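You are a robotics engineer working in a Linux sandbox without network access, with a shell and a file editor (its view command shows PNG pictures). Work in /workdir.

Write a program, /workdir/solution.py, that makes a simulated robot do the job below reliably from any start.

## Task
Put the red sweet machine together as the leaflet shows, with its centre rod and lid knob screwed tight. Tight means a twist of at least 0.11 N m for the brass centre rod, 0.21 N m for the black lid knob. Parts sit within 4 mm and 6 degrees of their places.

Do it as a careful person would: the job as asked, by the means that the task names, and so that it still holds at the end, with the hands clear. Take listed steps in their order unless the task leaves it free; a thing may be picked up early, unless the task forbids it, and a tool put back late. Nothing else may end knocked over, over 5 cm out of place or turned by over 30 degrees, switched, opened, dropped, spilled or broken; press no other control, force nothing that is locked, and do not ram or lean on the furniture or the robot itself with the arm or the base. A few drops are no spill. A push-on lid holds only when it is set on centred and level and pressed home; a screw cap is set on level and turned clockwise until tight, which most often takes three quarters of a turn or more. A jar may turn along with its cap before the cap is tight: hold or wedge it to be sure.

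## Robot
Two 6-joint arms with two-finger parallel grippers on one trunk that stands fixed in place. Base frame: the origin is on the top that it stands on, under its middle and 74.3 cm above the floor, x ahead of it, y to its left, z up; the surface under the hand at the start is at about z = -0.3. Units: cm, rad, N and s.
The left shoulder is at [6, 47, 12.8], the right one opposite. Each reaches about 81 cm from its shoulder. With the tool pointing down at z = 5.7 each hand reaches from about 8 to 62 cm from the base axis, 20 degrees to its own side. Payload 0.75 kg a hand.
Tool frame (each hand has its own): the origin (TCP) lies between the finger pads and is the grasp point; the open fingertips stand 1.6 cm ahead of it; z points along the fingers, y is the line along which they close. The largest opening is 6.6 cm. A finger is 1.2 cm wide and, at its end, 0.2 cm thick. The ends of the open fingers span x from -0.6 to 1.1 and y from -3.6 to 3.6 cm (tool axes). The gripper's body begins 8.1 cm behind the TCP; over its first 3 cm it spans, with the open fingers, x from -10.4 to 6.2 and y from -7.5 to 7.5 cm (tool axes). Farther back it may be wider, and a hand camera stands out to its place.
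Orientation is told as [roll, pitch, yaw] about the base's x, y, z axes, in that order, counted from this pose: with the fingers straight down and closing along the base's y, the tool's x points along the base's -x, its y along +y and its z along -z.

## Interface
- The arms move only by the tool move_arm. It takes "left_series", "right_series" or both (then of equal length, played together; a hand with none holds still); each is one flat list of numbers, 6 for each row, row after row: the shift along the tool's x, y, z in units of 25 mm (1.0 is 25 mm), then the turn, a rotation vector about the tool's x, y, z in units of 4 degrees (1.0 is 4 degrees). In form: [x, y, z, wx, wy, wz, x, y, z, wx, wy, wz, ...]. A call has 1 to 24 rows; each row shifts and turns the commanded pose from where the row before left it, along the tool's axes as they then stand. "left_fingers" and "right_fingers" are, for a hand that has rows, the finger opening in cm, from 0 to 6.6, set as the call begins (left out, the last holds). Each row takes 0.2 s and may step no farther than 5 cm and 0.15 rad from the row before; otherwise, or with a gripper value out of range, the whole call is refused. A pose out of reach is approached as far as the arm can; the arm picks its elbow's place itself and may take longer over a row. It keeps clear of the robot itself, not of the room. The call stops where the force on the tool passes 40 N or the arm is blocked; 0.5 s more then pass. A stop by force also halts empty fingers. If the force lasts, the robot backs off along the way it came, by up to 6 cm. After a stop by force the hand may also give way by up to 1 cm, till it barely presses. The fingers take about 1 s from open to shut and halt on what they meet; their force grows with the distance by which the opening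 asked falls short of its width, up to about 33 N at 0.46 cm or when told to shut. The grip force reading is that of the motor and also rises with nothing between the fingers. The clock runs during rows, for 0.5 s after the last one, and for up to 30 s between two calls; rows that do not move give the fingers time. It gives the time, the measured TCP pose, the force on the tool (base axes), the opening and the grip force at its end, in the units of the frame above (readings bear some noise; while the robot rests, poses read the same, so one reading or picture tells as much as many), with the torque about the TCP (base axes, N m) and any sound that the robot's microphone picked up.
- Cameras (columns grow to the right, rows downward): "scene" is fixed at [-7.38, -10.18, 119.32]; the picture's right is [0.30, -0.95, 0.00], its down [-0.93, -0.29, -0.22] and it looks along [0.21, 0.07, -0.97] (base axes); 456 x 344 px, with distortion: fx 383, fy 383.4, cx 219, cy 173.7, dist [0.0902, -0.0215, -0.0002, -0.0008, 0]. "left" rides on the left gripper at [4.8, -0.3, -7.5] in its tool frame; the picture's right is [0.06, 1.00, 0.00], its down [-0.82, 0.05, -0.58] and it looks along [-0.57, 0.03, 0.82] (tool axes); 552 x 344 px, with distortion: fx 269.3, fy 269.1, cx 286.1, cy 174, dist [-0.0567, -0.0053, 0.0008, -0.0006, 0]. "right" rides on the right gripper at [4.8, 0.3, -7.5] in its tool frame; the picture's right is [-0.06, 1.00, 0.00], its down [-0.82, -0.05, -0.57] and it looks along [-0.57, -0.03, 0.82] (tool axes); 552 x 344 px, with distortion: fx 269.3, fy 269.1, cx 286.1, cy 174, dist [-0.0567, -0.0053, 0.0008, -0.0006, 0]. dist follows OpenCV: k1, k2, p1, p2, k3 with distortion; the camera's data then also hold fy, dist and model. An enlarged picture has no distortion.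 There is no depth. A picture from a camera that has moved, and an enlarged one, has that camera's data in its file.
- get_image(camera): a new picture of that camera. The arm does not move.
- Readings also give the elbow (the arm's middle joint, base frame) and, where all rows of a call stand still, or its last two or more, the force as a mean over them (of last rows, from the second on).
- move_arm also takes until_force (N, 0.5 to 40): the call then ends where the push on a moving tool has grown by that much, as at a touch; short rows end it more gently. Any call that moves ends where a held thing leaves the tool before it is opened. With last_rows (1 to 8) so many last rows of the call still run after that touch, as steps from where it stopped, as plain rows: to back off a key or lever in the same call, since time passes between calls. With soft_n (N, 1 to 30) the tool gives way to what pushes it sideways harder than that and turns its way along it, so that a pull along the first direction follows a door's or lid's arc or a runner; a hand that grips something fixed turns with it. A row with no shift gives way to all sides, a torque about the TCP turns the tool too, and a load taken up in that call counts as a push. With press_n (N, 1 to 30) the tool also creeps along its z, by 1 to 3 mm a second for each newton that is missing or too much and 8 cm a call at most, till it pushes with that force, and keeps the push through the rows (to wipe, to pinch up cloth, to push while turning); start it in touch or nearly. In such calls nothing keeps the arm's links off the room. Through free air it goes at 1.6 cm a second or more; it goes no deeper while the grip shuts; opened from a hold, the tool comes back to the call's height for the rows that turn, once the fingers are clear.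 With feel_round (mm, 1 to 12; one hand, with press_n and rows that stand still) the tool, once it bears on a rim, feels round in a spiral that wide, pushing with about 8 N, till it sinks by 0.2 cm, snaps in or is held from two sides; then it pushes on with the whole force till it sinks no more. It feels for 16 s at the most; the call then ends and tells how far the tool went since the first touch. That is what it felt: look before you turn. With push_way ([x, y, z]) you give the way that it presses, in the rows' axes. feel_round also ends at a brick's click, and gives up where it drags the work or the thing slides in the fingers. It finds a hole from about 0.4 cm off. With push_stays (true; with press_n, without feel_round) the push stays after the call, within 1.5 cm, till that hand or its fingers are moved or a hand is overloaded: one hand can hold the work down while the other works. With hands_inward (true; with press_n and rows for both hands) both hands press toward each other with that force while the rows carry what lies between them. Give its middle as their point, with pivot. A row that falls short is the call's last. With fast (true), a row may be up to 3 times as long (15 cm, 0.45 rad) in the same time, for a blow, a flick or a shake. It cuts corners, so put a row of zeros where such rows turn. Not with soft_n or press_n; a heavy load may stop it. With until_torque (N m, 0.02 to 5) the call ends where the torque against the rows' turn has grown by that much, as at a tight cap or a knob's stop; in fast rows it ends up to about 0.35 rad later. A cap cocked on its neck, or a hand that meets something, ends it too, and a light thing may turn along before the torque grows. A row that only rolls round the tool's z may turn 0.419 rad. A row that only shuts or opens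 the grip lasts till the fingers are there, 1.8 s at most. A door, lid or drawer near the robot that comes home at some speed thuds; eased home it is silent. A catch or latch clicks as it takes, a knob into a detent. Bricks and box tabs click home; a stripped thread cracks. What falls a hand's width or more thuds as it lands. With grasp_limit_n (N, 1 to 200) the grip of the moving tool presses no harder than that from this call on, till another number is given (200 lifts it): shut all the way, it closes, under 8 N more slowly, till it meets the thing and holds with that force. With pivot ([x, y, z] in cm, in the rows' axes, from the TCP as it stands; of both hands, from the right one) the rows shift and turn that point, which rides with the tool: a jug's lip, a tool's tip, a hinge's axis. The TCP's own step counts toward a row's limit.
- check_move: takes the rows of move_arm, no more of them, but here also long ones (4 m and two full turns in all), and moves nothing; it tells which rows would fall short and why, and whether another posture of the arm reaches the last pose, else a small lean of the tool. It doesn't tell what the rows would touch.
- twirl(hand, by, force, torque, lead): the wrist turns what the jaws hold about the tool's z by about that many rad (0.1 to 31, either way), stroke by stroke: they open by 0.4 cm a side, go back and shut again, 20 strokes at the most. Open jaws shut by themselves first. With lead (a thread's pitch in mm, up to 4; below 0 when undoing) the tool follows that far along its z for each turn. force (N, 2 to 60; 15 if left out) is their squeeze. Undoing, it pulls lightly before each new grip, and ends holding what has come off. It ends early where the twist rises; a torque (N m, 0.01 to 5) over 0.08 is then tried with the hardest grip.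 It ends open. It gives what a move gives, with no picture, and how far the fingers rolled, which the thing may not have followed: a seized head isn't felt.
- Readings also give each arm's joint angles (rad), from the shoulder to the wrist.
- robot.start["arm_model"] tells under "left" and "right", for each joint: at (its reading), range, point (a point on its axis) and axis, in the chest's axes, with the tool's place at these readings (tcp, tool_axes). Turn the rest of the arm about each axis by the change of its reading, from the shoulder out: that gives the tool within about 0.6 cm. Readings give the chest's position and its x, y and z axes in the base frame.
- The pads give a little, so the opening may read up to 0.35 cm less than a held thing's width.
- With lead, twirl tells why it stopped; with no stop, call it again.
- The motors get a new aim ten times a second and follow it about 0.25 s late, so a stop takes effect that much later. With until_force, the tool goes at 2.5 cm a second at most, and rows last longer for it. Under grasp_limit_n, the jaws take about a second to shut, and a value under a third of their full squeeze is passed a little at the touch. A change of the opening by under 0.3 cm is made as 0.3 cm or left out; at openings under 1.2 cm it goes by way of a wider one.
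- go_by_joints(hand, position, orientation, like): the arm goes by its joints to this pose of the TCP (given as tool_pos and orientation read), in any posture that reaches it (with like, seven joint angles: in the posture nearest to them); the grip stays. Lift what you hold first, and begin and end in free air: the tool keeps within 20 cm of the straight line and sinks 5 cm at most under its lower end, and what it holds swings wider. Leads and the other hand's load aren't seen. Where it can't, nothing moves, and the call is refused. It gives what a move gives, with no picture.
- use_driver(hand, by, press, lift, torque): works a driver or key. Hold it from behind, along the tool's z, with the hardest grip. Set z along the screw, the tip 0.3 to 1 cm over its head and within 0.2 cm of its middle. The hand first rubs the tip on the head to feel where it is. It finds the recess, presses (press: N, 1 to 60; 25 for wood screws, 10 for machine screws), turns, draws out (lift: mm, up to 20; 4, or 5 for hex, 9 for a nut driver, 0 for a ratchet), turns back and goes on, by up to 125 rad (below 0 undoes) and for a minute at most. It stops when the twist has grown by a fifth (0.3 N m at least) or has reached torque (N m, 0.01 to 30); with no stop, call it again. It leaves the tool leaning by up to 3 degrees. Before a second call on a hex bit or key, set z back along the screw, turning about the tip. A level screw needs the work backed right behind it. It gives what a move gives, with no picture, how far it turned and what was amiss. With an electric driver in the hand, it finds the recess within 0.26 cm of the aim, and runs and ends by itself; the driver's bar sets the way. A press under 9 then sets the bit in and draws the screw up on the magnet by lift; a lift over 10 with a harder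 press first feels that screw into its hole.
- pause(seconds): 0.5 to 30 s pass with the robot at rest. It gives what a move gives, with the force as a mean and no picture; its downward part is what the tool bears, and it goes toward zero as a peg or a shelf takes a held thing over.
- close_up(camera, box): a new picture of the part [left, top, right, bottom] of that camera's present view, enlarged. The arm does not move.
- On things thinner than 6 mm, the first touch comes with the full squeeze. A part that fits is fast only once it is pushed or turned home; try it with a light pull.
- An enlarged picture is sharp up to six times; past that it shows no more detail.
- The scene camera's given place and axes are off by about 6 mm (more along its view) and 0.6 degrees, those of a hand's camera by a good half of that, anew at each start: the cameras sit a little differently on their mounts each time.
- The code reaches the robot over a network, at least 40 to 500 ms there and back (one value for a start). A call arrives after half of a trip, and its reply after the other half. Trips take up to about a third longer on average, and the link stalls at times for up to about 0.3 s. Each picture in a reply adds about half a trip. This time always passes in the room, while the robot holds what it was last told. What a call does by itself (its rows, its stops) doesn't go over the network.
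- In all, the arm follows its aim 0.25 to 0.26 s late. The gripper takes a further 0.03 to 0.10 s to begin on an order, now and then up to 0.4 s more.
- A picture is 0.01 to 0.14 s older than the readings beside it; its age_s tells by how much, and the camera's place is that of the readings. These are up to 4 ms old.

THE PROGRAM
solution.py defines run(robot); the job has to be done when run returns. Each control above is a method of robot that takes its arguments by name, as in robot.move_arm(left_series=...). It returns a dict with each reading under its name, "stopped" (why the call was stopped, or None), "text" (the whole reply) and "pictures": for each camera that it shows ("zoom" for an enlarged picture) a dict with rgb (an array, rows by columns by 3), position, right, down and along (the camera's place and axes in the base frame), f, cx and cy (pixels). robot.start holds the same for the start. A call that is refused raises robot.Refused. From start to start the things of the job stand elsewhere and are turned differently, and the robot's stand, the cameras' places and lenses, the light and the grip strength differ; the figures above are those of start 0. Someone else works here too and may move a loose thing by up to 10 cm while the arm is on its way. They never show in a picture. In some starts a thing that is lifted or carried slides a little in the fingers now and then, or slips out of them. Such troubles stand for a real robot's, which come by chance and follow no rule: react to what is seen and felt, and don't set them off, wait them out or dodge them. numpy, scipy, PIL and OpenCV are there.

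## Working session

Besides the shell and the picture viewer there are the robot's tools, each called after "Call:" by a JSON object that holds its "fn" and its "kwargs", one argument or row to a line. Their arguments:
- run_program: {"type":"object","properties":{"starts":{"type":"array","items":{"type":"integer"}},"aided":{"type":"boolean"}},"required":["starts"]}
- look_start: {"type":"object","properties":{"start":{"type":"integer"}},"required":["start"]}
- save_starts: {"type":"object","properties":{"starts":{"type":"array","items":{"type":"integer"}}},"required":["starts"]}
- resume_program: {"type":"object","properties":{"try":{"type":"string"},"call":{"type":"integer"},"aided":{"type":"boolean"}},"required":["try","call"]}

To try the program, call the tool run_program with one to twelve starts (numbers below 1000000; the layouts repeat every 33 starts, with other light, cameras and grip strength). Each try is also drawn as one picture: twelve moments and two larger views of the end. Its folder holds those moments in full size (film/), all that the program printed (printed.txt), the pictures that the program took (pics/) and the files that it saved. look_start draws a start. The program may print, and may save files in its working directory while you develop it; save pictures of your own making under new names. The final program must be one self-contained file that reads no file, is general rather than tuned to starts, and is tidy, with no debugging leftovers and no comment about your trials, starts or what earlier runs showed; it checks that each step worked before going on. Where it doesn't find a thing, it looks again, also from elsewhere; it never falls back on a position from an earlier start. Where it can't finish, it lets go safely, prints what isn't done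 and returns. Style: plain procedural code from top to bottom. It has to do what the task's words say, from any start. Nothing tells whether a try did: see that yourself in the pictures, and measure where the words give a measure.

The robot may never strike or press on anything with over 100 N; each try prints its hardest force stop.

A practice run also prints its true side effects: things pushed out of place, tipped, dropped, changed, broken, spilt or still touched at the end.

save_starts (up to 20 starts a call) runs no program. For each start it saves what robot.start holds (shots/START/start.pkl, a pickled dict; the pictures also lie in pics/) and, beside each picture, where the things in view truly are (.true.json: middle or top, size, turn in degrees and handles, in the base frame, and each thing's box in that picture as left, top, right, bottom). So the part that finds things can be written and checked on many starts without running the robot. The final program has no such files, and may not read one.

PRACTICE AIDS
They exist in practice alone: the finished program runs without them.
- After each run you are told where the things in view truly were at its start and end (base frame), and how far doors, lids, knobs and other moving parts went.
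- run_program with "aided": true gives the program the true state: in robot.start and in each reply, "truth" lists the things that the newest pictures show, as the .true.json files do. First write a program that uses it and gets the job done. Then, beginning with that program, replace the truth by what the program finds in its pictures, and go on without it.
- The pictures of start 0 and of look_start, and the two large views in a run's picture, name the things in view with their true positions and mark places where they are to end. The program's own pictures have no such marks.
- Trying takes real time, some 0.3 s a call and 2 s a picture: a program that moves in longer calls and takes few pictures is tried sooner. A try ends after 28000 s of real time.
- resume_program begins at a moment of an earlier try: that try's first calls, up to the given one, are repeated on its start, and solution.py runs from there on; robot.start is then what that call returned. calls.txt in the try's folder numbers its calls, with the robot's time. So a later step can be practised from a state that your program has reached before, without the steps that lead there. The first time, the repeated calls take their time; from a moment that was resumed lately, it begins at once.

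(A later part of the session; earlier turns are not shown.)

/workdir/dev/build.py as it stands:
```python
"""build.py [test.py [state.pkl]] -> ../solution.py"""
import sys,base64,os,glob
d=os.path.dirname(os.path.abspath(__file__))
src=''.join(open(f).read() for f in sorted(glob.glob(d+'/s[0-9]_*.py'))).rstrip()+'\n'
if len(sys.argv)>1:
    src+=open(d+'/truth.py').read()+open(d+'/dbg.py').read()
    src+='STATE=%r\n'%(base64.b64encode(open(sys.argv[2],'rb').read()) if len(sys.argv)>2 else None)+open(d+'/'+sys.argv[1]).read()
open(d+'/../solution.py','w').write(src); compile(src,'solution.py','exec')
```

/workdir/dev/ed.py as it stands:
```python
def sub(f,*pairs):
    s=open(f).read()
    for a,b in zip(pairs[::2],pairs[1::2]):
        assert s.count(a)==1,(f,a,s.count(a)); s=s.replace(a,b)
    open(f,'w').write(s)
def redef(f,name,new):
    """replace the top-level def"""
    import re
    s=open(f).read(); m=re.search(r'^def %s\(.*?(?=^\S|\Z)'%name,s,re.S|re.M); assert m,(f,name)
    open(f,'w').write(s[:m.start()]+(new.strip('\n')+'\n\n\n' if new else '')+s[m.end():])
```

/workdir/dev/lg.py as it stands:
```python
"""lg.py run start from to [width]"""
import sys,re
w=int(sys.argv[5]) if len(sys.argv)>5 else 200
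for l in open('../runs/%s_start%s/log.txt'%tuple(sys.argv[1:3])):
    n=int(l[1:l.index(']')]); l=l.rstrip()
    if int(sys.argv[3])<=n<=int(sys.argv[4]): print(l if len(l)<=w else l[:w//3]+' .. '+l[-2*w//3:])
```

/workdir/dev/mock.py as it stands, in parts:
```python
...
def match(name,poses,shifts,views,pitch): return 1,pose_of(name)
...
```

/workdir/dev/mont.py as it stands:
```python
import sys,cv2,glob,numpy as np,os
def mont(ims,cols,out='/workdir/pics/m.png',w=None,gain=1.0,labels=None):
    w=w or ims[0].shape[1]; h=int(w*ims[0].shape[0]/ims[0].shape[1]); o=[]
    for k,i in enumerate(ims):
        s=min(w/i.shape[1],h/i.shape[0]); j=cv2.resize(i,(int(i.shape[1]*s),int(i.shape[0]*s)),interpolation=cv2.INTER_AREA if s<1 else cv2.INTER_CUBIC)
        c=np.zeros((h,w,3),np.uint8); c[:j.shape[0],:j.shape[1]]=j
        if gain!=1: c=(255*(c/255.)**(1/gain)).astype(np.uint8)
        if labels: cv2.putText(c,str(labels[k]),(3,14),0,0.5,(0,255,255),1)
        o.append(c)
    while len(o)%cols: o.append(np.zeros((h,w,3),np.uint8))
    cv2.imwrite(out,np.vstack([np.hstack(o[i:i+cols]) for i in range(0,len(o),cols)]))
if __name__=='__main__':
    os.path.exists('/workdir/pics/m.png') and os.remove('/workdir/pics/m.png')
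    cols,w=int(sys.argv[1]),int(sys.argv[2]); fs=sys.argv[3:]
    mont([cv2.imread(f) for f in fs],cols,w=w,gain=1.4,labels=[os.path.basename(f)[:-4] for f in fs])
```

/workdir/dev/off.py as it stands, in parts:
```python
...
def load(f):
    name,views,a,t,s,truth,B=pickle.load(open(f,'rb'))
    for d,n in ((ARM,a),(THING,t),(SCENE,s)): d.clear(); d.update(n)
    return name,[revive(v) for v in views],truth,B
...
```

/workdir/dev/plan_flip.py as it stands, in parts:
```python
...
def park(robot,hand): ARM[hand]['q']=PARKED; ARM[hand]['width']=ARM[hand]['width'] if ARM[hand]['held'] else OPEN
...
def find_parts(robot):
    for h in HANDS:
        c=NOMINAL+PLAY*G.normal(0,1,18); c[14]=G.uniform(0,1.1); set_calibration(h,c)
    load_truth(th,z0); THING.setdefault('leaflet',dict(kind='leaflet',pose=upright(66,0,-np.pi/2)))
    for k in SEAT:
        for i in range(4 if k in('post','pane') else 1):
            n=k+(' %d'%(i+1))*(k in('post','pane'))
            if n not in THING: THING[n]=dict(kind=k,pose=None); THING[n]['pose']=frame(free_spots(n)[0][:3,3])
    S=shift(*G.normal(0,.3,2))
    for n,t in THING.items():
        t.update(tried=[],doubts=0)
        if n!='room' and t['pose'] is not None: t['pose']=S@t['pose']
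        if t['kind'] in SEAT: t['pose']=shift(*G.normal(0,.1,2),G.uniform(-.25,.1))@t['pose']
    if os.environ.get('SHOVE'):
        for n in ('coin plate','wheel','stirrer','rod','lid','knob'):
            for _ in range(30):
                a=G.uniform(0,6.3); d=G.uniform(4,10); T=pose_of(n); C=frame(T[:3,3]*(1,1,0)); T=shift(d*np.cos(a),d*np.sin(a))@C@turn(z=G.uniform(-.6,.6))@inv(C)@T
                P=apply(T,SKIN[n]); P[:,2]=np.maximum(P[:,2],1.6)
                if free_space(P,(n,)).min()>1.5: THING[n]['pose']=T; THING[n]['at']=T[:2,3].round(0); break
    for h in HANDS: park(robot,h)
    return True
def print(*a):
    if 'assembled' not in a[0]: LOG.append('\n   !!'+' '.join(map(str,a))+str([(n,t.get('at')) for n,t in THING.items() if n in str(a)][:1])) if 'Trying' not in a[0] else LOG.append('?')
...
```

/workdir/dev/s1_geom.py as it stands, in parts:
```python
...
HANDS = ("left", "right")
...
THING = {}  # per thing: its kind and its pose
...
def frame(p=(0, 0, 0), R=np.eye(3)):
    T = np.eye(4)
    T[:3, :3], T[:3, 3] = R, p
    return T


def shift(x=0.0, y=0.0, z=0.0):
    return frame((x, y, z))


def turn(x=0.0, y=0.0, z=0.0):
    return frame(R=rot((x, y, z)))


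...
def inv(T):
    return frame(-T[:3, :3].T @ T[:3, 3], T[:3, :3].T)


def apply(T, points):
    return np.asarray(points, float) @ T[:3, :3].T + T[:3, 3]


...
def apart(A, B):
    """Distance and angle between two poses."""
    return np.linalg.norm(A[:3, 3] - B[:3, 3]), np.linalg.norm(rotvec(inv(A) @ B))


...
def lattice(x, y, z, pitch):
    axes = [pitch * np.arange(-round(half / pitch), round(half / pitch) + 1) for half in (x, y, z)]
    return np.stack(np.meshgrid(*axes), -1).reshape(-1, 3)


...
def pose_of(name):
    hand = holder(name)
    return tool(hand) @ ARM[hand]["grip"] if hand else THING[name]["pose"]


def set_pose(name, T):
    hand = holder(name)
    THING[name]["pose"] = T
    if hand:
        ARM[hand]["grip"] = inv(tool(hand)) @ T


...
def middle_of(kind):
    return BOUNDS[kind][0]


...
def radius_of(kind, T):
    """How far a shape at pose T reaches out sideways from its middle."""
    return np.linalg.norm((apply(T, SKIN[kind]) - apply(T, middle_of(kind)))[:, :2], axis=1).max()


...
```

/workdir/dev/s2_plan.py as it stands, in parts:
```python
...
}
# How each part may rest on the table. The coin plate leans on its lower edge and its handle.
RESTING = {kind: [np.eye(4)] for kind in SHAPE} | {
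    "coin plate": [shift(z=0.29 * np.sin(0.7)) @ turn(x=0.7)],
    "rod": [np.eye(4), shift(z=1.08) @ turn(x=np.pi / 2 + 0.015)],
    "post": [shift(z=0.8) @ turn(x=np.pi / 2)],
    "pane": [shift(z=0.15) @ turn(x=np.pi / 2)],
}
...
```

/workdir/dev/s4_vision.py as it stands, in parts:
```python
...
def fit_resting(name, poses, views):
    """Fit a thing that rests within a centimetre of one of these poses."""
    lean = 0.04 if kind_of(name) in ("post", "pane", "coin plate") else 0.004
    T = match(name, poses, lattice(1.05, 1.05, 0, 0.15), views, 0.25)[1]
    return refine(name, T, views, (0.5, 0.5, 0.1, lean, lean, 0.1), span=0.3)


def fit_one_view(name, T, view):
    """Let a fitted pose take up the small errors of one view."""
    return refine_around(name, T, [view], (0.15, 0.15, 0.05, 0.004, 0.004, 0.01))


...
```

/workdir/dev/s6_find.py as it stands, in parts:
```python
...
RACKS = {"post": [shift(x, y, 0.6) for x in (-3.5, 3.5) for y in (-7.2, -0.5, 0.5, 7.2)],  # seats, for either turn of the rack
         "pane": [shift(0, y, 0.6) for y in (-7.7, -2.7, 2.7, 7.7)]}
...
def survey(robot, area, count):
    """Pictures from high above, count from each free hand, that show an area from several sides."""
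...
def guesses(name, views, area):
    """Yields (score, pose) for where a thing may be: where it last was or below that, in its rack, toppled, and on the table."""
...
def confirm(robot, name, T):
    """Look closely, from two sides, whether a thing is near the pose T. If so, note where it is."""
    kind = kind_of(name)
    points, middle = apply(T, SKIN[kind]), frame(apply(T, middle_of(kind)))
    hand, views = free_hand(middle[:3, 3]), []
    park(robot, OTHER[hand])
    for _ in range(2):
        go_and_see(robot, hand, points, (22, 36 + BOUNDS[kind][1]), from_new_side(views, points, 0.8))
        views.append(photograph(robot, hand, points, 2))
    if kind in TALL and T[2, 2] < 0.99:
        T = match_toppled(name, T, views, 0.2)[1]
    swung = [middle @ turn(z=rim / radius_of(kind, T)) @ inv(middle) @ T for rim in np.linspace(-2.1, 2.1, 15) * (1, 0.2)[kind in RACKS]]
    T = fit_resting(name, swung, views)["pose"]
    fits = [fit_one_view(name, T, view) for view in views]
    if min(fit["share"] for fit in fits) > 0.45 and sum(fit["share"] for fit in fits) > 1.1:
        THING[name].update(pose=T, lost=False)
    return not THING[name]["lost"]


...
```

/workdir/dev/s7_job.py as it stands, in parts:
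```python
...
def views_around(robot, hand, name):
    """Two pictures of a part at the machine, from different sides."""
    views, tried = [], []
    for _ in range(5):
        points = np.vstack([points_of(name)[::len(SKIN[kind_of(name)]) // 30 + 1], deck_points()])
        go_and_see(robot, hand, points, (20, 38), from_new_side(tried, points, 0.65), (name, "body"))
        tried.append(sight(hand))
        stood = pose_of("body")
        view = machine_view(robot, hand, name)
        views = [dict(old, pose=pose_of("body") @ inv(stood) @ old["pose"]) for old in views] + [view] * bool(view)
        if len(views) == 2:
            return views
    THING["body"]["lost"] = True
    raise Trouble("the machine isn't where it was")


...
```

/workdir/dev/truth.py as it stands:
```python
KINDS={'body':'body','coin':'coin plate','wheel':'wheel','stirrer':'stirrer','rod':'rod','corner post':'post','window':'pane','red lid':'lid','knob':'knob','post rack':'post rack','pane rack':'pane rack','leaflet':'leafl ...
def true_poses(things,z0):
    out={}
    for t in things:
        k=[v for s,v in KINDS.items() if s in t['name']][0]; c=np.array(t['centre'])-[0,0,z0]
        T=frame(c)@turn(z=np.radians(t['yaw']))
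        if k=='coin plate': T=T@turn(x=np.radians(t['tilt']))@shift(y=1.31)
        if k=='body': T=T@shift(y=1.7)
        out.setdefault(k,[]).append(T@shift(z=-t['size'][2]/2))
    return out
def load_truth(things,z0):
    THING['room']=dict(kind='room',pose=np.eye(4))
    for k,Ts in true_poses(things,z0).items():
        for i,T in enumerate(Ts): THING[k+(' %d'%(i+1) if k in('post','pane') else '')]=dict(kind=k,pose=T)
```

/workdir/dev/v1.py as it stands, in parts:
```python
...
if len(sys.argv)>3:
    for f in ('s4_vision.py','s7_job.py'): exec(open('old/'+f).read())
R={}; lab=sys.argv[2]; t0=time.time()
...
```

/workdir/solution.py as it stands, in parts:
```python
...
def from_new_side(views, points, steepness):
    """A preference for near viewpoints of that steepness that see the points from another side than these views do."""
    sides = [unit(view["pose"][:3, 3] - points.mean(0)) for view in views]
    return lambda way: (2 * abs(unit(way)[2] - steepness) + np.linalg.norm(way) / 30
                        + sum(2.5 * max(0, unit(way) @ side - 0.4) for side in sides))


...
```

```bash
cd /workdir/dev; cat > a.py <<'E'
from ed import *
sub('s2_plan.py','''# How each part may rest on the table. The coin plate leans on its lower edge and its handle.''','''# How each part may rest on the table. The coin plate leans on an edge and its handle, or stands on the handle alone.''',
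'''[shift(z=0.29 * np.sin(0.7)) @ turn(x=0.7)],''','''[shift(z=0.29 * np.sin(0.7)) @ turn(x=0.7), shift(z=2.9) @ turn(x=np.pi / 2)],''')
E
python3 a.py; cat > b.py <<'E'
exec(open('off.py').read())
def truepose(truth,B):
    t=[t for t in truth if 'coin' in t['name']][0]
    return pose_of('body')@inv(B)@frame(t['centre'])@turn(z=np.radians(t['yaw']))@turn(x=np.pi/2)@shift(0,1.31,-2.75)
for g in sorted(glob.glob('../runs/041_start131/d*survey.pkl'))[1:5]:
    name,views,truth,B=load(g); X=truepose(truth,B); name='coin plate'
    print(g[-16:],['%.2f d%.1f a%d'%(s,np.linalg.norm(apply(T,(0,0,2.75))-apply(X,(0,0,2.75))),np.degrees(apart(T,X)[1])) for s,T in guesses(name,views,(np.array([44,-34,0]),20,20))])
n=0
for g in sorted(glob.glob('../runs/041_start131/d*rest.pkl'))[19:60]:
    name,views,truth,B=load(g)
    if np.linalg.norm(apply(THING[name]['poses'][7],(0,0,2.75))-apply(X,(0,0,2.75)))>3: continue
    o=[]
    for a in (0,np.pi/2):
        T=X@shift(z=2.75)@turn(y=a)@shift(z=-2.75); middle=frame(apply(T,middle_of(name)))
        swung=[middle @ turn(z=rim / radius_of(name, T)) @ inv(middle) @ T for rim in np.linspace(-2.1, 2.1, 15)]
        s=match(name, swung, lattice(1.05, 1.05, 0, 0.15), views, 0.25)[0]
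        T=fit_resting(name,swung,views)['pose']
        o+=['%.2f:'%s]+['%.2f'%fit_one_view(name,T,v)['share'] for v in views]
    print(g[-14:],*o); n+=1
    if n>9: break
E
python3 b.py
```

```text
d0204_survey.pkl ['0.07 d5.1 a50', '0.39 d0.4 a0', '0.17 d2.1 a171', '0.12 d15.1 a160']
d0258_survey.pkl ['0.03 d5.1 a50', '0.33 d0.4 a179', '0.12 d5.4 a0', '0.12 d21.9 a138']
d0321_survey.pkl ['0.04 d5.1 a50', '0.40 d0.4 a0', '0.17 d2.2 a177', '0.11 d6.9 a165']
d0376_survey.pkl ['0.04 d5.1 a50', '0.39 d0.4 a0', '0.12 d5.8 a91']
d0212_rest.pkl 0.35: 0.69 0.89 0.22: 0.48 0.63
d0216_rest.pkl 0.40: 0.92 0.76 0.22: 0.60 0.46
d0267_rest.pkl 0.30: 0.82 0.77 0.26: 0.46 0.72
d0330_rest.pkl 0.38: 0.85 0.76 0.27: 0.56 0.50
d0341_rest.pkl 0.35: 0.85 0.79 0.19: 0.63 0.31
d0385_rest.pkl 0.38: 0.87 0.64 0.19: 0.45 0.66
d0390_rest.pkl 0.37: 0.92 0.88 0.23: 0.40 0.25
d0440_rest.pkl 0.37: 0.82 0.75 0.25: 0.67 0.60
d0444_rest.pkl 0.36: 0.85 0.83 0.22: 0.89 0.40
d0494_rest.pkl 0.38: 0.80 0.87 0.24: 0.46 0.60
```

```bash
cd /workdir/dev; cat > a.py <<'E'
from ed import *
sub('s6_find.py','''    swung = [middle @ turn(z=rim / radius_of(kind, T)) @ inv(middle) @ T for rim in np.linspace(-2.1, 2.1, 15) * (1, 0.2)[kind in RACKS]]
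    T = fit_resting(name, swung, views)["pose"]
''','''    yaws = np.linspace(-2.1, 2.1, 15) * (0.2 if kind in RACKS else 1) / radius_of(kind, T)
    if kind == "coin plate":  # it is nearly square
        yaws = np.r_[yaws, yaws + np.pi / 2]
    T = fit_resting(name, [middle @ turn(z=yaw) @ inv(middle) @ T for yaw in yaws], views)["pose"]
''')
s=open('plan_flip.py').read()
s=s.replace("    for h in HANDS: park(robot,h)\n    return True","    for h in HANDS: park(robot,h)\n    set_pose('coin plate',frame(apply(pose_of('coin plate'),middle_of('coin plate'))*(1,1,0))@turn(z=G.uniform(0,6.3))@shift(y=2.75)@RESTING['coin plate'][1])\n    return True")
open('plan_flip2.py','w').write(s)
E
python3 a.py; (timeout 250 python3 plan_flip2.py $(seq 200 216) > o1.txt &  timeout 250 python3 plan_flip2.py $(seq 217 232) > o2.txt; wait); cat o1.txt o2.txt | grep -v Stopped | cut -c1-70 | paste - - -
```

```text
200/2 n=4 1s coR97 _ coR0 ? _ coR-83 _ coL8	201/3 n=3 1s coR-35 ? _ coR-83 _ coR0	202/4 n=4 0s coL-83 _ coL0 ? _ coL-83 _ coL0
203/5 n=4 1s coR-83 _ coL8 ? _ coL-83 _ coL8	204/6 n=3 2s coL-45 ? _ coL97 _ coL-25	205/7 n=3 1s coR-35 ? _ coL97 _ coR0
206/8 n=4 1s coR-83 _ coL0 ? _ coL-83 _ coL8	207/9 n=3 1s coR-45 ? _ coR97 _ coR8	208/10 n=3 1s coR-35 ? _ coL97 _ coL-8
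209/11 n=4 1s coR55 _ coL8 ? _ coR97 _ coL8	210/12 n=4 1s coL-83 _ coL-8 ? _ coL-83 _ coL-8	211/13 n=4 3s coR97 _ coR8 ? _ coR97 _ coR8
212/14 n=4 1s coR55 _ coL8 ? _ coR97 _ coL8	213/15 n=3 0s coL-35 ? _ coR-83 _ coL8	214/16 n=0 0s ? ? ? ? ? ? ? ? ? ? ? ? 
215/17 n=0 0s ? ? ? ? ? ? ? ? ? ? ? ? 	216/18 n=3 2s coR-35 ? _ coR-83 _ coL8	217/19 n=4 0s coR-35 _ coL0 ? _ coR-83 _ coL-8
218/20 n=4 1s coR-83 _ coL8 ? _ coR-83 _ coL8	219/21 n=3 0s coR-35 ? _ coL-83 _ coL0	220/22 n=3 1s coL-45 ? _ coL97 _ coL-8
221/23 n=4 1s coR-83 _ coL8 ? _ coL97 _ coL8	222/24 n=3 3s coR55 ? _ coR-83 _ coR8	223/25 n=4 1s coR-35 _ coR8 ? _ coR-83 _ coR8
224/26 n=4 1s coR97 _ coR16 ? _ coR97 _ coR16	225/27 n=4 1s coR-35 _ coR8 ? _ coL97 _ coR8	226/28 n=4 1s coR-83 _ coR8 ? _ coR-83 _ coR8
227/29 n=0 0s ? ? ? ? ? ? ? ? ? ? ? ? 	228/30 n=3 1s coR-25 ? _ coR97 _ coR8	229/31 n=4 1s coR-83 _ coR8 ? _ coR-83 _ coR8
230/32 n=4 1s coR45 _ coL0 ? _ coL-83 _ coL-8	231/0 n=4 2s coR-83 _ coR0 ? _ coR97 _ coR0	232/1 n=3 2s coL-45 ? _ coL-83 _ coL8
```

```bash
cd /workdir/dev; python3 lg.py 041 106 1150 1240 170; echo; python3 lg.py 041 133 505 512 170;  python3 lg.py 041 133 600 700 230; echo; python3 lg.py 041 139 708 716 170; python3 lg.py 041 136 1050 1085 130
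```

```text
[1151] look lid li:0.89/232 li:0.86/83 li:0.86/83 li:0.8 .. 87/84 li:0.86/83 (-0.05 0.01 0.01|-0.0 -0.2 -0.0) TRUE [41.5  -2.77  1.45] yaw 163 tilt 0  err [ 0.1   0.31 -0.07]
[1155]   settled (-0.10 -0.03 0.08|0.1 -0.0 0.3) from 0.11
[1156]   width 3.55
[1170] hold lid bo:0.81/97 bo:0.78/88 bo:0.00/0 li:0.91/ .. li:0.91/236 li:0.91/236 (-0.04 0.05 0.01|-0.5 0.2 0.1) TRUE [-0.22 -0.09 27.35] yaw 0 tilt 0  err [0.01 0.03 0.02]
[1171]   settled (0.02 -0.01 -0.00|0.2 0.2 0.1) from 0.03
[1193]   low (2 -3 4.62|4)(0 -1 4.41|0)(-3 0 4.23|3)(-6  .. .47|4)(5 -11 0.44|3)(9 -10 0.11|3)(8 -9 0.08|2)(9 -10 0.09|6)(8 -9 0.09|2)(8 -9 0.07|9)(8 -8 0.06|8)(6 -8 0.05|11)
[1213] inspect lid bo:0.81/46 bo:0.77/44 bo:0.59/56 bo:0 .. bo:0.51/41 bo:0.42/34 (0.00 0.00 -0.00|0.0 0.0 0.0) TRUE [ 0.08 -0.1  22.15] yaw 0 tilt 0  err [ 0.03 -0.01 -0.  ]
[1213]   off goal (-0.33 0.43 -20.60|1.1 0.4 2.2)
[1213] PRINT Trying again: the machine isn't where it was
[1227] inspect lid bo:0.84/48 bo:0.82/41 li:0.85/278 (0.04 -0.02 0.02|-0.5 -1.6 -0.1) TRUE [ 0.08 -0.1  22.15] yaw 0 tilt 0  err [ 0.07 -0.03  0.01]
[1227]   off goal (0.16 -0.13 0.06|0.1 -0.0 -0.1)
[1227] CHECKPOINT lid t=0 real=3173
[1228] PICK knob right tilt 0 [0.  0.  0.9]
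[1230] look knob kn:0.61/27 kn:0.66/29 kn:0.66/29 kn:0.7 .. /26 kn:0.64/28 (0.03 0.04 -0.03|0.1 -0.0 -0.0) TRUE [  7.25 -21.91   0.95] yaw -56 tilt 0  err [ 0.03 -0.03 -0.09]
[1234] look knob kn:0.70/61 kn:0.70/30 kn:0.70/30 kn:0.6 .. 31 kn:0.72/31 (0.01 0.00 -0.01|-0.1 -0.0 -0.0) TRUE [  7.25 -21.91   0.95] yaw -56 tilt 0  err [ 0.03 -0.02 -0.1 ]
[1237]   settled (-0.02 -0.05 -0.04|0.0 0.0 -0.1) from 0.05
[1238]   width 3.05

[506] inspect rod bo:0.94/167 bo:0.98/171 ro:0.78/250 (-0.03 0.03 -0.02|0.0 0.1 -0.2) TRUE [ 0.02  0.   18.45] yaw 169 tilt 0  err [-0.03 -0.    0.11]
[506]   off goal (0.00 -0.00 -0.04|0.0 -0.1 0.0)
[506] CHECKPOINT rod t=0 real=1315
[507] PICK post 1 right tilt 55 [0.  0.  9.5]
[509] look post 1 po:0.46/81 po:0.46/81 po:0.43/76 po:0. .. .47/82 po:0.31/54 (-0.00 -0.00 -0.00|0.0 0.0 0.0) TRUE [-33.9    0.97   6.95] yaw 175 tilt 0  err [0.12 0.01 0.04]
[509] PRINT Trying again: the post 1 isn't where it was
[601] inspect post 1 bo:0.93/174 bo:0.94/151 po:0.90/262 (-0.01 -0.09 -0.01|0.7 1.1 0.5) TRUE [-5.16 -5.25 15.05] yaw -180 tilt 0  err [0.01 0.06 0.08]
[601]   off goal (0.05 0.00 0.03|-0.0 0.0 0.4)
[601] CHECKPOINT post t=0 real=1500
[602] PICK post 3 left tilt -35 [0.  0.  9.5]
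[605] look post 3 po:0.89/156 po:0.90/158 po:0.91/160 po:0.43/76 po:0.89/157 po:0.29/51 po:0.90/159 (-0.09 -0.36 -0.05|-1.8 0.4 0.7) TRUE [-26.92   0.38   6.95] yaw 175 tilt 0  err [-0.15 -0.35 -0.04]
[608] look post 3 po:0.82/252 po:0.82/107 po:0.82/107 po:0.81/106 po:0.82/107 po:0.82/108 po:0.82/108 (0.11 0.23 0.03|0.4 -0.1 0.0) TRUE [-26.92   0.38   6.95] yaw 175 tilt 0  err [-0.02 -0.13 -0.01]
[616]   settled (0.30 0.03 -0.33|-0.1 -0.1 -0.2) from 0.19
[617]   width 1.54
[632] hold post 3 bo:0.97/177 bo:0.91/158 bo:0.93/77 po:0.71/271 po:0.71/271 po:0.71/271 (0.03 -0.10 -0.00|-0.6 -0.1 0.3) TRUE [ 5.29  5.15 18.15] yaw -180 tilt 0  err [-0.04 -0.    0.  ]
[633]   settled (-0.01 0.03 -0.12|0.4 0.3 0.3) from 0.09
[641]   low (-1 -9 2.64|2)(3 -11 2.33|4)(2 -4 2.15|4)(1 -8 2.02|3)(0 -4 2.01|4)(-2 3 1.82|4)(-14 1 1.80|7)(-19 -3 1.79|10)
[642]   settled (-0.07 0.03 0.01|-0.2 0.2 -0.4) from 0.05
[649]   low (4 -2 2.56|2)(-6 -18 2.51|4)(0 -4 2.14|3)(3 0 1.94|4)(0 0 1.80|4)(-12 0 1.78|7)(-30 -3 1.80|9)
[651]   settled (0.00 -0.05 0.05|0.2 0.1 0.1) from 0.06
[661]   low (-8 -1 2.68|5)(-7 0 2.42|4)(-8 12 2.24|4)(1 1 2.16|3)(0 4 2.05|3)(7 -6 1.87|4)(1 -7 1.79|3)(-2 -12 1.77|5)(-14 -15 1.76|9)(-33 -13 1.74|11)
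[662] PRINT Trying again: the post 3 doesn't go into its seat
[676] hold post 3 bo:0.97/172 bo:0.86/137 bo:0.94/79 po:0.57/234 po:0.57/236 po:0.74/298 (0.27 0.13 0.04|0.8 -4.2 0.7) TRUE [ 5.69  5.12 17.95] yaw -180 tilt 4  err [0.   0.08 0.06]
[678]   settled (-0.05 -0.12 0.06|0.1 0.2 0.3) from 0.13
[694]   low (3 -3 2.42|3)(3 -5 2.25|3)(3 0 2.04|3)(-2 -1 2.00|4)(-4 0 1.78|2)(-3 0 1.68|2)(-7 -5 1.45|3)(-1 2 1.13|2)(-1 1 0.92|3)(-1 2 0.81|4)(0 1 0.56|4)(0 3 0.33|4)(1 1 0.18|4)(-8 3 0.01|7)(-15 4 0.00|8)(-24 0 0.01|10)

[713] inspect post 3 bo:0.91/125 bo:0.97/107 po:0.91/307 (-0.02 0.03 0.03|-0.3 -1.3 -0.4) TRUE [-5.19 -5.13 15.15] yaw -180 tilt 0  err [ 0.01 -0.03 -0.02]
[713]   off goal (0.01 0.03 0.03|-0.1 0.1 -0.3)
[713] CHECKPOINT post t=0 real=1833
[713] PICK post 4 right tilt 0 [0.  0.  9.5]
[715] look post 4 po:0.40/70 po:0.40/71 po:0.32/56 po:0. .. :0.40/70 po:0.20/36 (-0.00 0.00 -0.00|0.0 0.0 0.0) TRUE [29.51 16.78  7.05] yaw -4 tilt 0  err [-0.35  0.14 -0.12]
[715] PRINT Trying again: the post 4 isn't where it was
[1050] PICK lid right tilt 35 [0.   0.   2.28]
[1052] look lid li:0.95/156 li:0.95/156 li: ..  -0.02|-0.0 0.2 0.0) TRUE [ 30.93 -18.28   1.45] yaw 20 tilt 0  err [-0.08 -0.32 -0.04]
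[1055] look lid li:0.58/160 li:0.07/8 li:0. .. 00 0.00|0.0 0.0 0.0) TRUE [ 25.66 -21.76   1.45] yaw 19 tilt 0  err [ 5.19  3.15 -0.04]
[1055] PRINT Trying again: the lid isn't where it was
[1074] SURVEY [ 10. -24.   0.] 3
[1074] guess lid 0.05@6.1
[1080]   confirm lid False li:0.21/38 li:0. .. 8 li:0.24/39 li:0.22/38 li:0.14/25 li:0.21/36 li:0.08/14 li:0.12/21 li:0.21/37 off 6.71
[1080] guess lid 0.34@0.6
[1084]   confirm lid True li:0.95/155 li:0. .. 95/156 li:0.98/160 li:0.96/158 li:0.97/159 li:0.96/158 li:0.98/160 li:0.97/159 off 0.35
[1085] PICK lid left tilt 25 [0.   0.   2.22]
```

```bash
cd /workdir/runs; grep -h "inspect lid" 03[689]_start*/log.txt 041*/log.txt | sed 's/.*inspect lid//; s/li:.*//; s/(.*//; s/bo:0//g' | paste - - - | cut -c1-200; grep -l "machine isn't\|machine can't\|machine has been" 03[689]_start*/log.txt 041*/log.txt; cd ../dev; ls ../runs/041_start106/o12[012]*; python3 mont.py 3 550 ../runs/041_start106/o12[012]*
```

```text
 .40/33 .51/48 .49/46 .49/47 .49/47 .64/77 .69/84 .65/79 	 .84/89 .86/97 	 .82/68 .78/87 
 .86/56 .79/81 	 .88/67 .73/59 	 .76/69 .89/97 
 .80/65 .75/76 	 .65/47 .67/48 .72/52 .83/93 	 .73/69 .69/75 .66/73 .67/74 
 .87/69 .71/84 	 .76/79 .62/63 .51/49 .53/51 	 .73/38 .73/38 .77/68 
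 .83/70 .85/56 	 .86/63 .72/64 	 .82/61 .62/69 .60/67 .59/65 
 .63/36 .56/40 .56/40 .69/33 .71/35 .71/35 .73/81 .78/91 	 .73/82 .78/56 	 .79/69 .68/53 .61/46 .63/46 
 .77/82 .74/72 	 .72/52 .82/84 	 .67/49 .68/50 .68/50 .62/57 .72/68 .68/65 
 .77/71 .80/78 	 .79/64 .68/77 .72/81 .73/80 	 .85/82 .81/89 
 .62/61 .63/62 .59/67 .42/45 .43/45 .69/57 .72/59 .72/61 	 .74/83 .72/73 	 .81/72 .73/65 
 .82/74 .77/77 	 .90/82 .76/61 	 .77/71 .67/58 .67/58 .66/57 
 .70/61 .69/68 .69/68 .69/68 	 .81/64 bo:1.00/6 .58/15 .65/20 .71/81 	 .84/62 .56/40 .69/51 .74/53 .70/75 
 .81/46 .77/44 .59/56 .41/40 .43/40 .93/67 .40/31 .51/41 .42/34 	 .84/48 .82/41 	 .87/72 .72/81 
 .63/43 .63/41 .67/45 .77/82 	 .78/71 .73/88 	 .72/65 .62/64 .62/64 .62/65 
 .84/37 .82/36 .63/72 .55/62 .60/67 .68/50 .62/41 .62/41 	 .58/58 .60/58 .58/57 .78/52 .87/48 	 .78/76 .78/62 
 .71/69 .76/56 	 .90/64 .76/82 	 .94/48 .62/46 .65/48 .62/46 
041_start106/log.txt
../runs/041_start106/o1227_109_inspectlid.jpg
../runs/041_start106/o1227_110_inspectlid.jpg
```

View /workdir/pics/m.png

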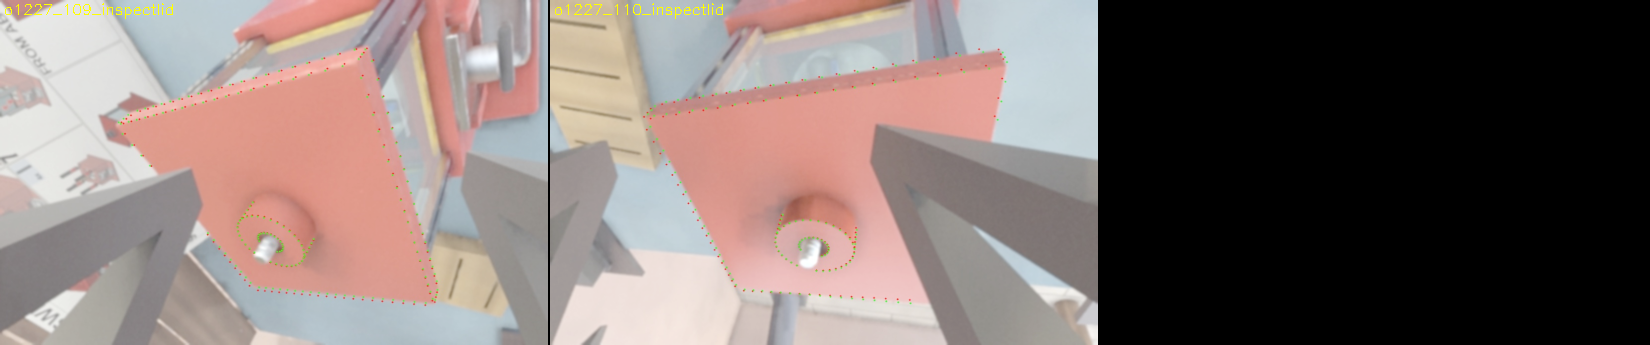

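```bash
cd /workdir/dev; cat > a.py <<'E'
from ed import *
sub('s7_job.py','''    views, tried = [], []
    for _ in range(5):''','''    views, tried = [], []
    steepness = 0.5 if name == "lid" else 0.65  # the deck has to show under the lid
    for _ in range(5):''','from_new_side(tried, points, 0.65)','from_new_side(tried, points, steepness)')
E
python3 a.py; python3 build.py; awk 'length>128{print FILENAME":"FNR": "length": "$0}' s[0-9]_*.py; python3 -m pyflakes ../solution.py 2>&1 | head; awk 'length>120' ../solution.py | wc -l; wc ../solution.py
python3 - <<'E'
import ast,re
s=open('/workdir/solution.py').read(); t=ast.parse(s)
names=[n.name for n in t.body if isinstance(n,ast.FunctionDef)]+[x.id for n in t.body if isinstance(n,ast.Assign) for x in ast.walk(n.targets[0]) if isinstance(x,ast.Name)]
print('unused',[n for n in names if len(re.findall(r'\b'+n+r'\b',s))<2])
for f in ast.walk(t):
    if isinstance(f,ast.FunctionDef):
        st={x.id for x in ast.walk(f) if isinstance(x,ast.Name) and isinstance(x.ctx,ast.Store)}|{a.arg for a in f.args.args}
        ld={x.id for x in ast.walk(f) if isinstance(x,ast.Name) and isinstance(x.ctx,ast.Load)}
        if st-ld-{'_'}: print(f.name,st-ld-{'_'})
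E
```

```text
s2_plan.py:62: 131:         from_behind = [pinch((0, 0, 2.75), np.pi / 2, -83, 5.9, 0), pinch((0, 0, 2.75), -np.pi / 2, 97, 5.9, 0)]  # to turn it over
s2_plan.py:73: 137:     holds = {"wheel": [(1.75, 2.36, 0)], "stirrer": [(0.85, 2.36, 0), (1.25, 2.36, 1)], "lid": [(2.05, 3.5, 0)], "knob": [(0.9, 3.1, 0)]}
s2_plan.py:175: 132:         ways += [(strain(hand, pick_poses(kind, pose_of(name), grasp)) + grasp["cost"] + repetition, hand, grasp) for hand in HANDS]
s2_plan.py:275: 132:         return cheapest([(cost, stop, (ways[i], ways[j])) for cost, stop in zip(strains(i) + strains(j), stops)], room_between, 0.5)
s4_vision.py:9: 129:     return dict(focal=np.array([picture["f"], picture.get("fy", picture["f"])]), centre=np.array([picture["cx"], picture["cy"]]),
s5_calib.py:40: 131:     fit = refine(name, T, [view], [0.5] * 3 + [0.02] * 3 if slack else (0.2, 0.2, 0.1, 0.003, 0.003, 0.01), T @ shift(z=top), 0.33)
s6_find.py:54: 131:     """The middles of the 5 cm squares of an area that lie within fringe of where nearly all views show edges of no known thing."""
s6_find.py:105: 143:         if all(np.linalg.norm(apply(T, middle_of(kind)) - apply(other, middle_of(kind))) > 0.9 + 2 * (kind not in RACKS) for _, other in kept):
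s6_find.py:113: 137:     poses = [T @ middle @ turn(*lean) @ turn(z=roll / 4) @ inv(middle) for lean in lattice(2, 2, 0, 1) * pitch / 6 for roll in circle(6)]
s6_find.py:120: 129:     found = [match(name, [frame((*last[:2, 3], 1.5), rot(lean)) @ turn(z=yaw_of(last))], lattice(3.6, 3.6, 1.2, 0.6), views, 0.9)
s6_find.py:127: 129:     """Yields (score, pose) for where a thing may be: where it last was or below that, in its rack, toppled, and on the table."""
s6_find.py:140: 132:         lasts = vacant(kind, [thing["last"] for thing in THING.values() if thing["kind"] == kind and thing.get("last") is not None])
s8_screw.py:15: 131:         fine = strain(hand, [T, shift(z=0.5) @ T]) < 0.8 and squeeze(hand, [shift(z=-0.2) @ T], grasp["opening"], name, 0) < np.inf
python3.13: No module named pyflakes
40
 1976 12397 93272 ../solution.py
unused ['run']
```

```bash
cd /workdir/dev; awk 'length>120 && length<=128{print FILENAME":"FNR": "$0}' s[0-9]_*.py
```

```text
s1_geom.py:146:     """How far the wrist is from the first joint's axis. Close to it, a pose of the tool no longer settles the posture."""
s1_geom.py:153:     return q if q is not None and (q > LOWEST + spare).all() and (q < HIGHEST - spare).all() and wrist_radius(q) > 8 else None
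s2_plan.py:44:     return min((place @ turn(z=angle) for angle in circle(SEAT[kind][2])), key=lambda goal: apart(pose_of("body") @ goal, T)[1])
s2_plan.py:53:     """A grasp whose fingers bear on the point, a little behind their tips. Its pose is the tool's, seen from the part."""
s2_plan.py:71:         return [pinch((0, 0, z), yaw, tilt, width, cost) for z, width, cost, count in ((6.5, 1.96, 0, 24), (0.8, 2.16, 3, 12))
s2_plan.py:98:     """Within leeway, the option with the least sum of its own cost (its first item) and a slow, non-negative extra cost."""
s3_motion.py:34:     """Make the commanded pose known, by sending the arm to where it stands. Calls of relative steps add up small errors."""
s3_motion.py:77:     """Run through joint readings, leading each joint by what it loses to weight and friction. press is a push downward in N."""
s3_motion.py:87:         arm["way"] = np.where(moved, np.sign(q - turning_point), np.where(np.abs(push) > 0.001, np.sign(push), arm["way"]))
s4_vision.py:106:              all_round(rectangle(0.83, 0.83, DECK, SOCKET, SOCKET), 4), uprights(np.multiply(CORNERS, 6.7), 2, DECK, 1)],
s4_vision.py:111:     "stirrer": [ring(1.19, 1.4), ring(0.55, 1.4), ring(1.19, 0), all_round(contours((1.2, 0, 0.25), (3.3, 0, 0.25), 0.26), 4)],
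s4_vision.py:113:     "post": [outline(POST_PROFILE, POST_LENGTH), outline(POST_PROFILE, 0), uprights(np.multiply(CORNERS, 0.8), 0, POST_LENGTH),
s4_vision.py:171:     seen_through = (kind == "pane") & np.isin(EDGES[kind][:, 2], YELLOW_BAR_TOPS)  # a bar's outline is its far upper edge
s5_calib.py:18:     SCENE.update(lens=lens_of(start["pictures"]["scene"]), pose=shift(z=NOMINAL[14]) @ camera_pose(start["pictures"]["scene"]))
s5_calib.py:31:     """The landmark's pose as one view shows it, sought within slack and swing of where it should be. None if unclear."""
s5_calib.py:87:     """An enlarged picture of a part, its camera placed by what that camera sees of the machine. None if that is unclear.
s6_find.py:4: RACKS = {"post": [shift(x, y, 0.6) for x in (-3.5, 3.5) for y in (-7.2, -0.5, 0.5, 7.2)],  # seats, for either turn of the rack
s6_find.py:6: LARGEST_FIRST = ("leaflet", "post rack", "post", "pane rack", "pane", "lid", "wheel", "rod", "coin plate", "stirrer", "knob")
s6_find.py:62:         busy[shown] += cv2.distanceTransform(plain, cv2.DIST_L2, 3)[rows, columns] < 0.9 * pixels_per_cm(view, spots[shown])
s6_find.py:87:             found.append(match(name, [frame(block) @ T for T in poses], (spots - block) * (1, 1, 0), clearest, 1.3 * pitch))
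s6_find.py:186:         loose = [thing for thing in THING.values() if thing["kind"] in (kind, kind + " rack") and not thing.get("fitted")]
s6_find.py:242:                   "clutter": dict(kind="clutter", pose=np.eye(4)), "tall clutter": dict(kind="clutter", pose=shift(58, 0, 13))})
s7_job.py:48:     points = apply(T, [[(x, -0.3, z) for x in (-1.25, -1.1, -0.95, 0.95, 1.1, 1.25)] for z in np.linspace(4.3, 5.35, 22)])
s7_job.py:77:     if distance > 0.6 or angle > 0.09 or any(reach(hand, T, -0.06) is None for T in place_poses(kind_of(name), goal, hold)[:3]):
s7_job.py:141:     """Lower the held part till it is floor above the aim, or till it bears on something. Returns its height above the aim.
s8_screw.py:32:                      if reach(hand, THING[name]["pose"] @ turn(z=angle) @ grasp["pose"] @ shift(z=-grasp["away"])) is not None]
s9_main.py:62:             for place in sorted(places(kind), key=lambda place: -min(map(cost_of, ways_to_place(kind, place)), default=0)):
```

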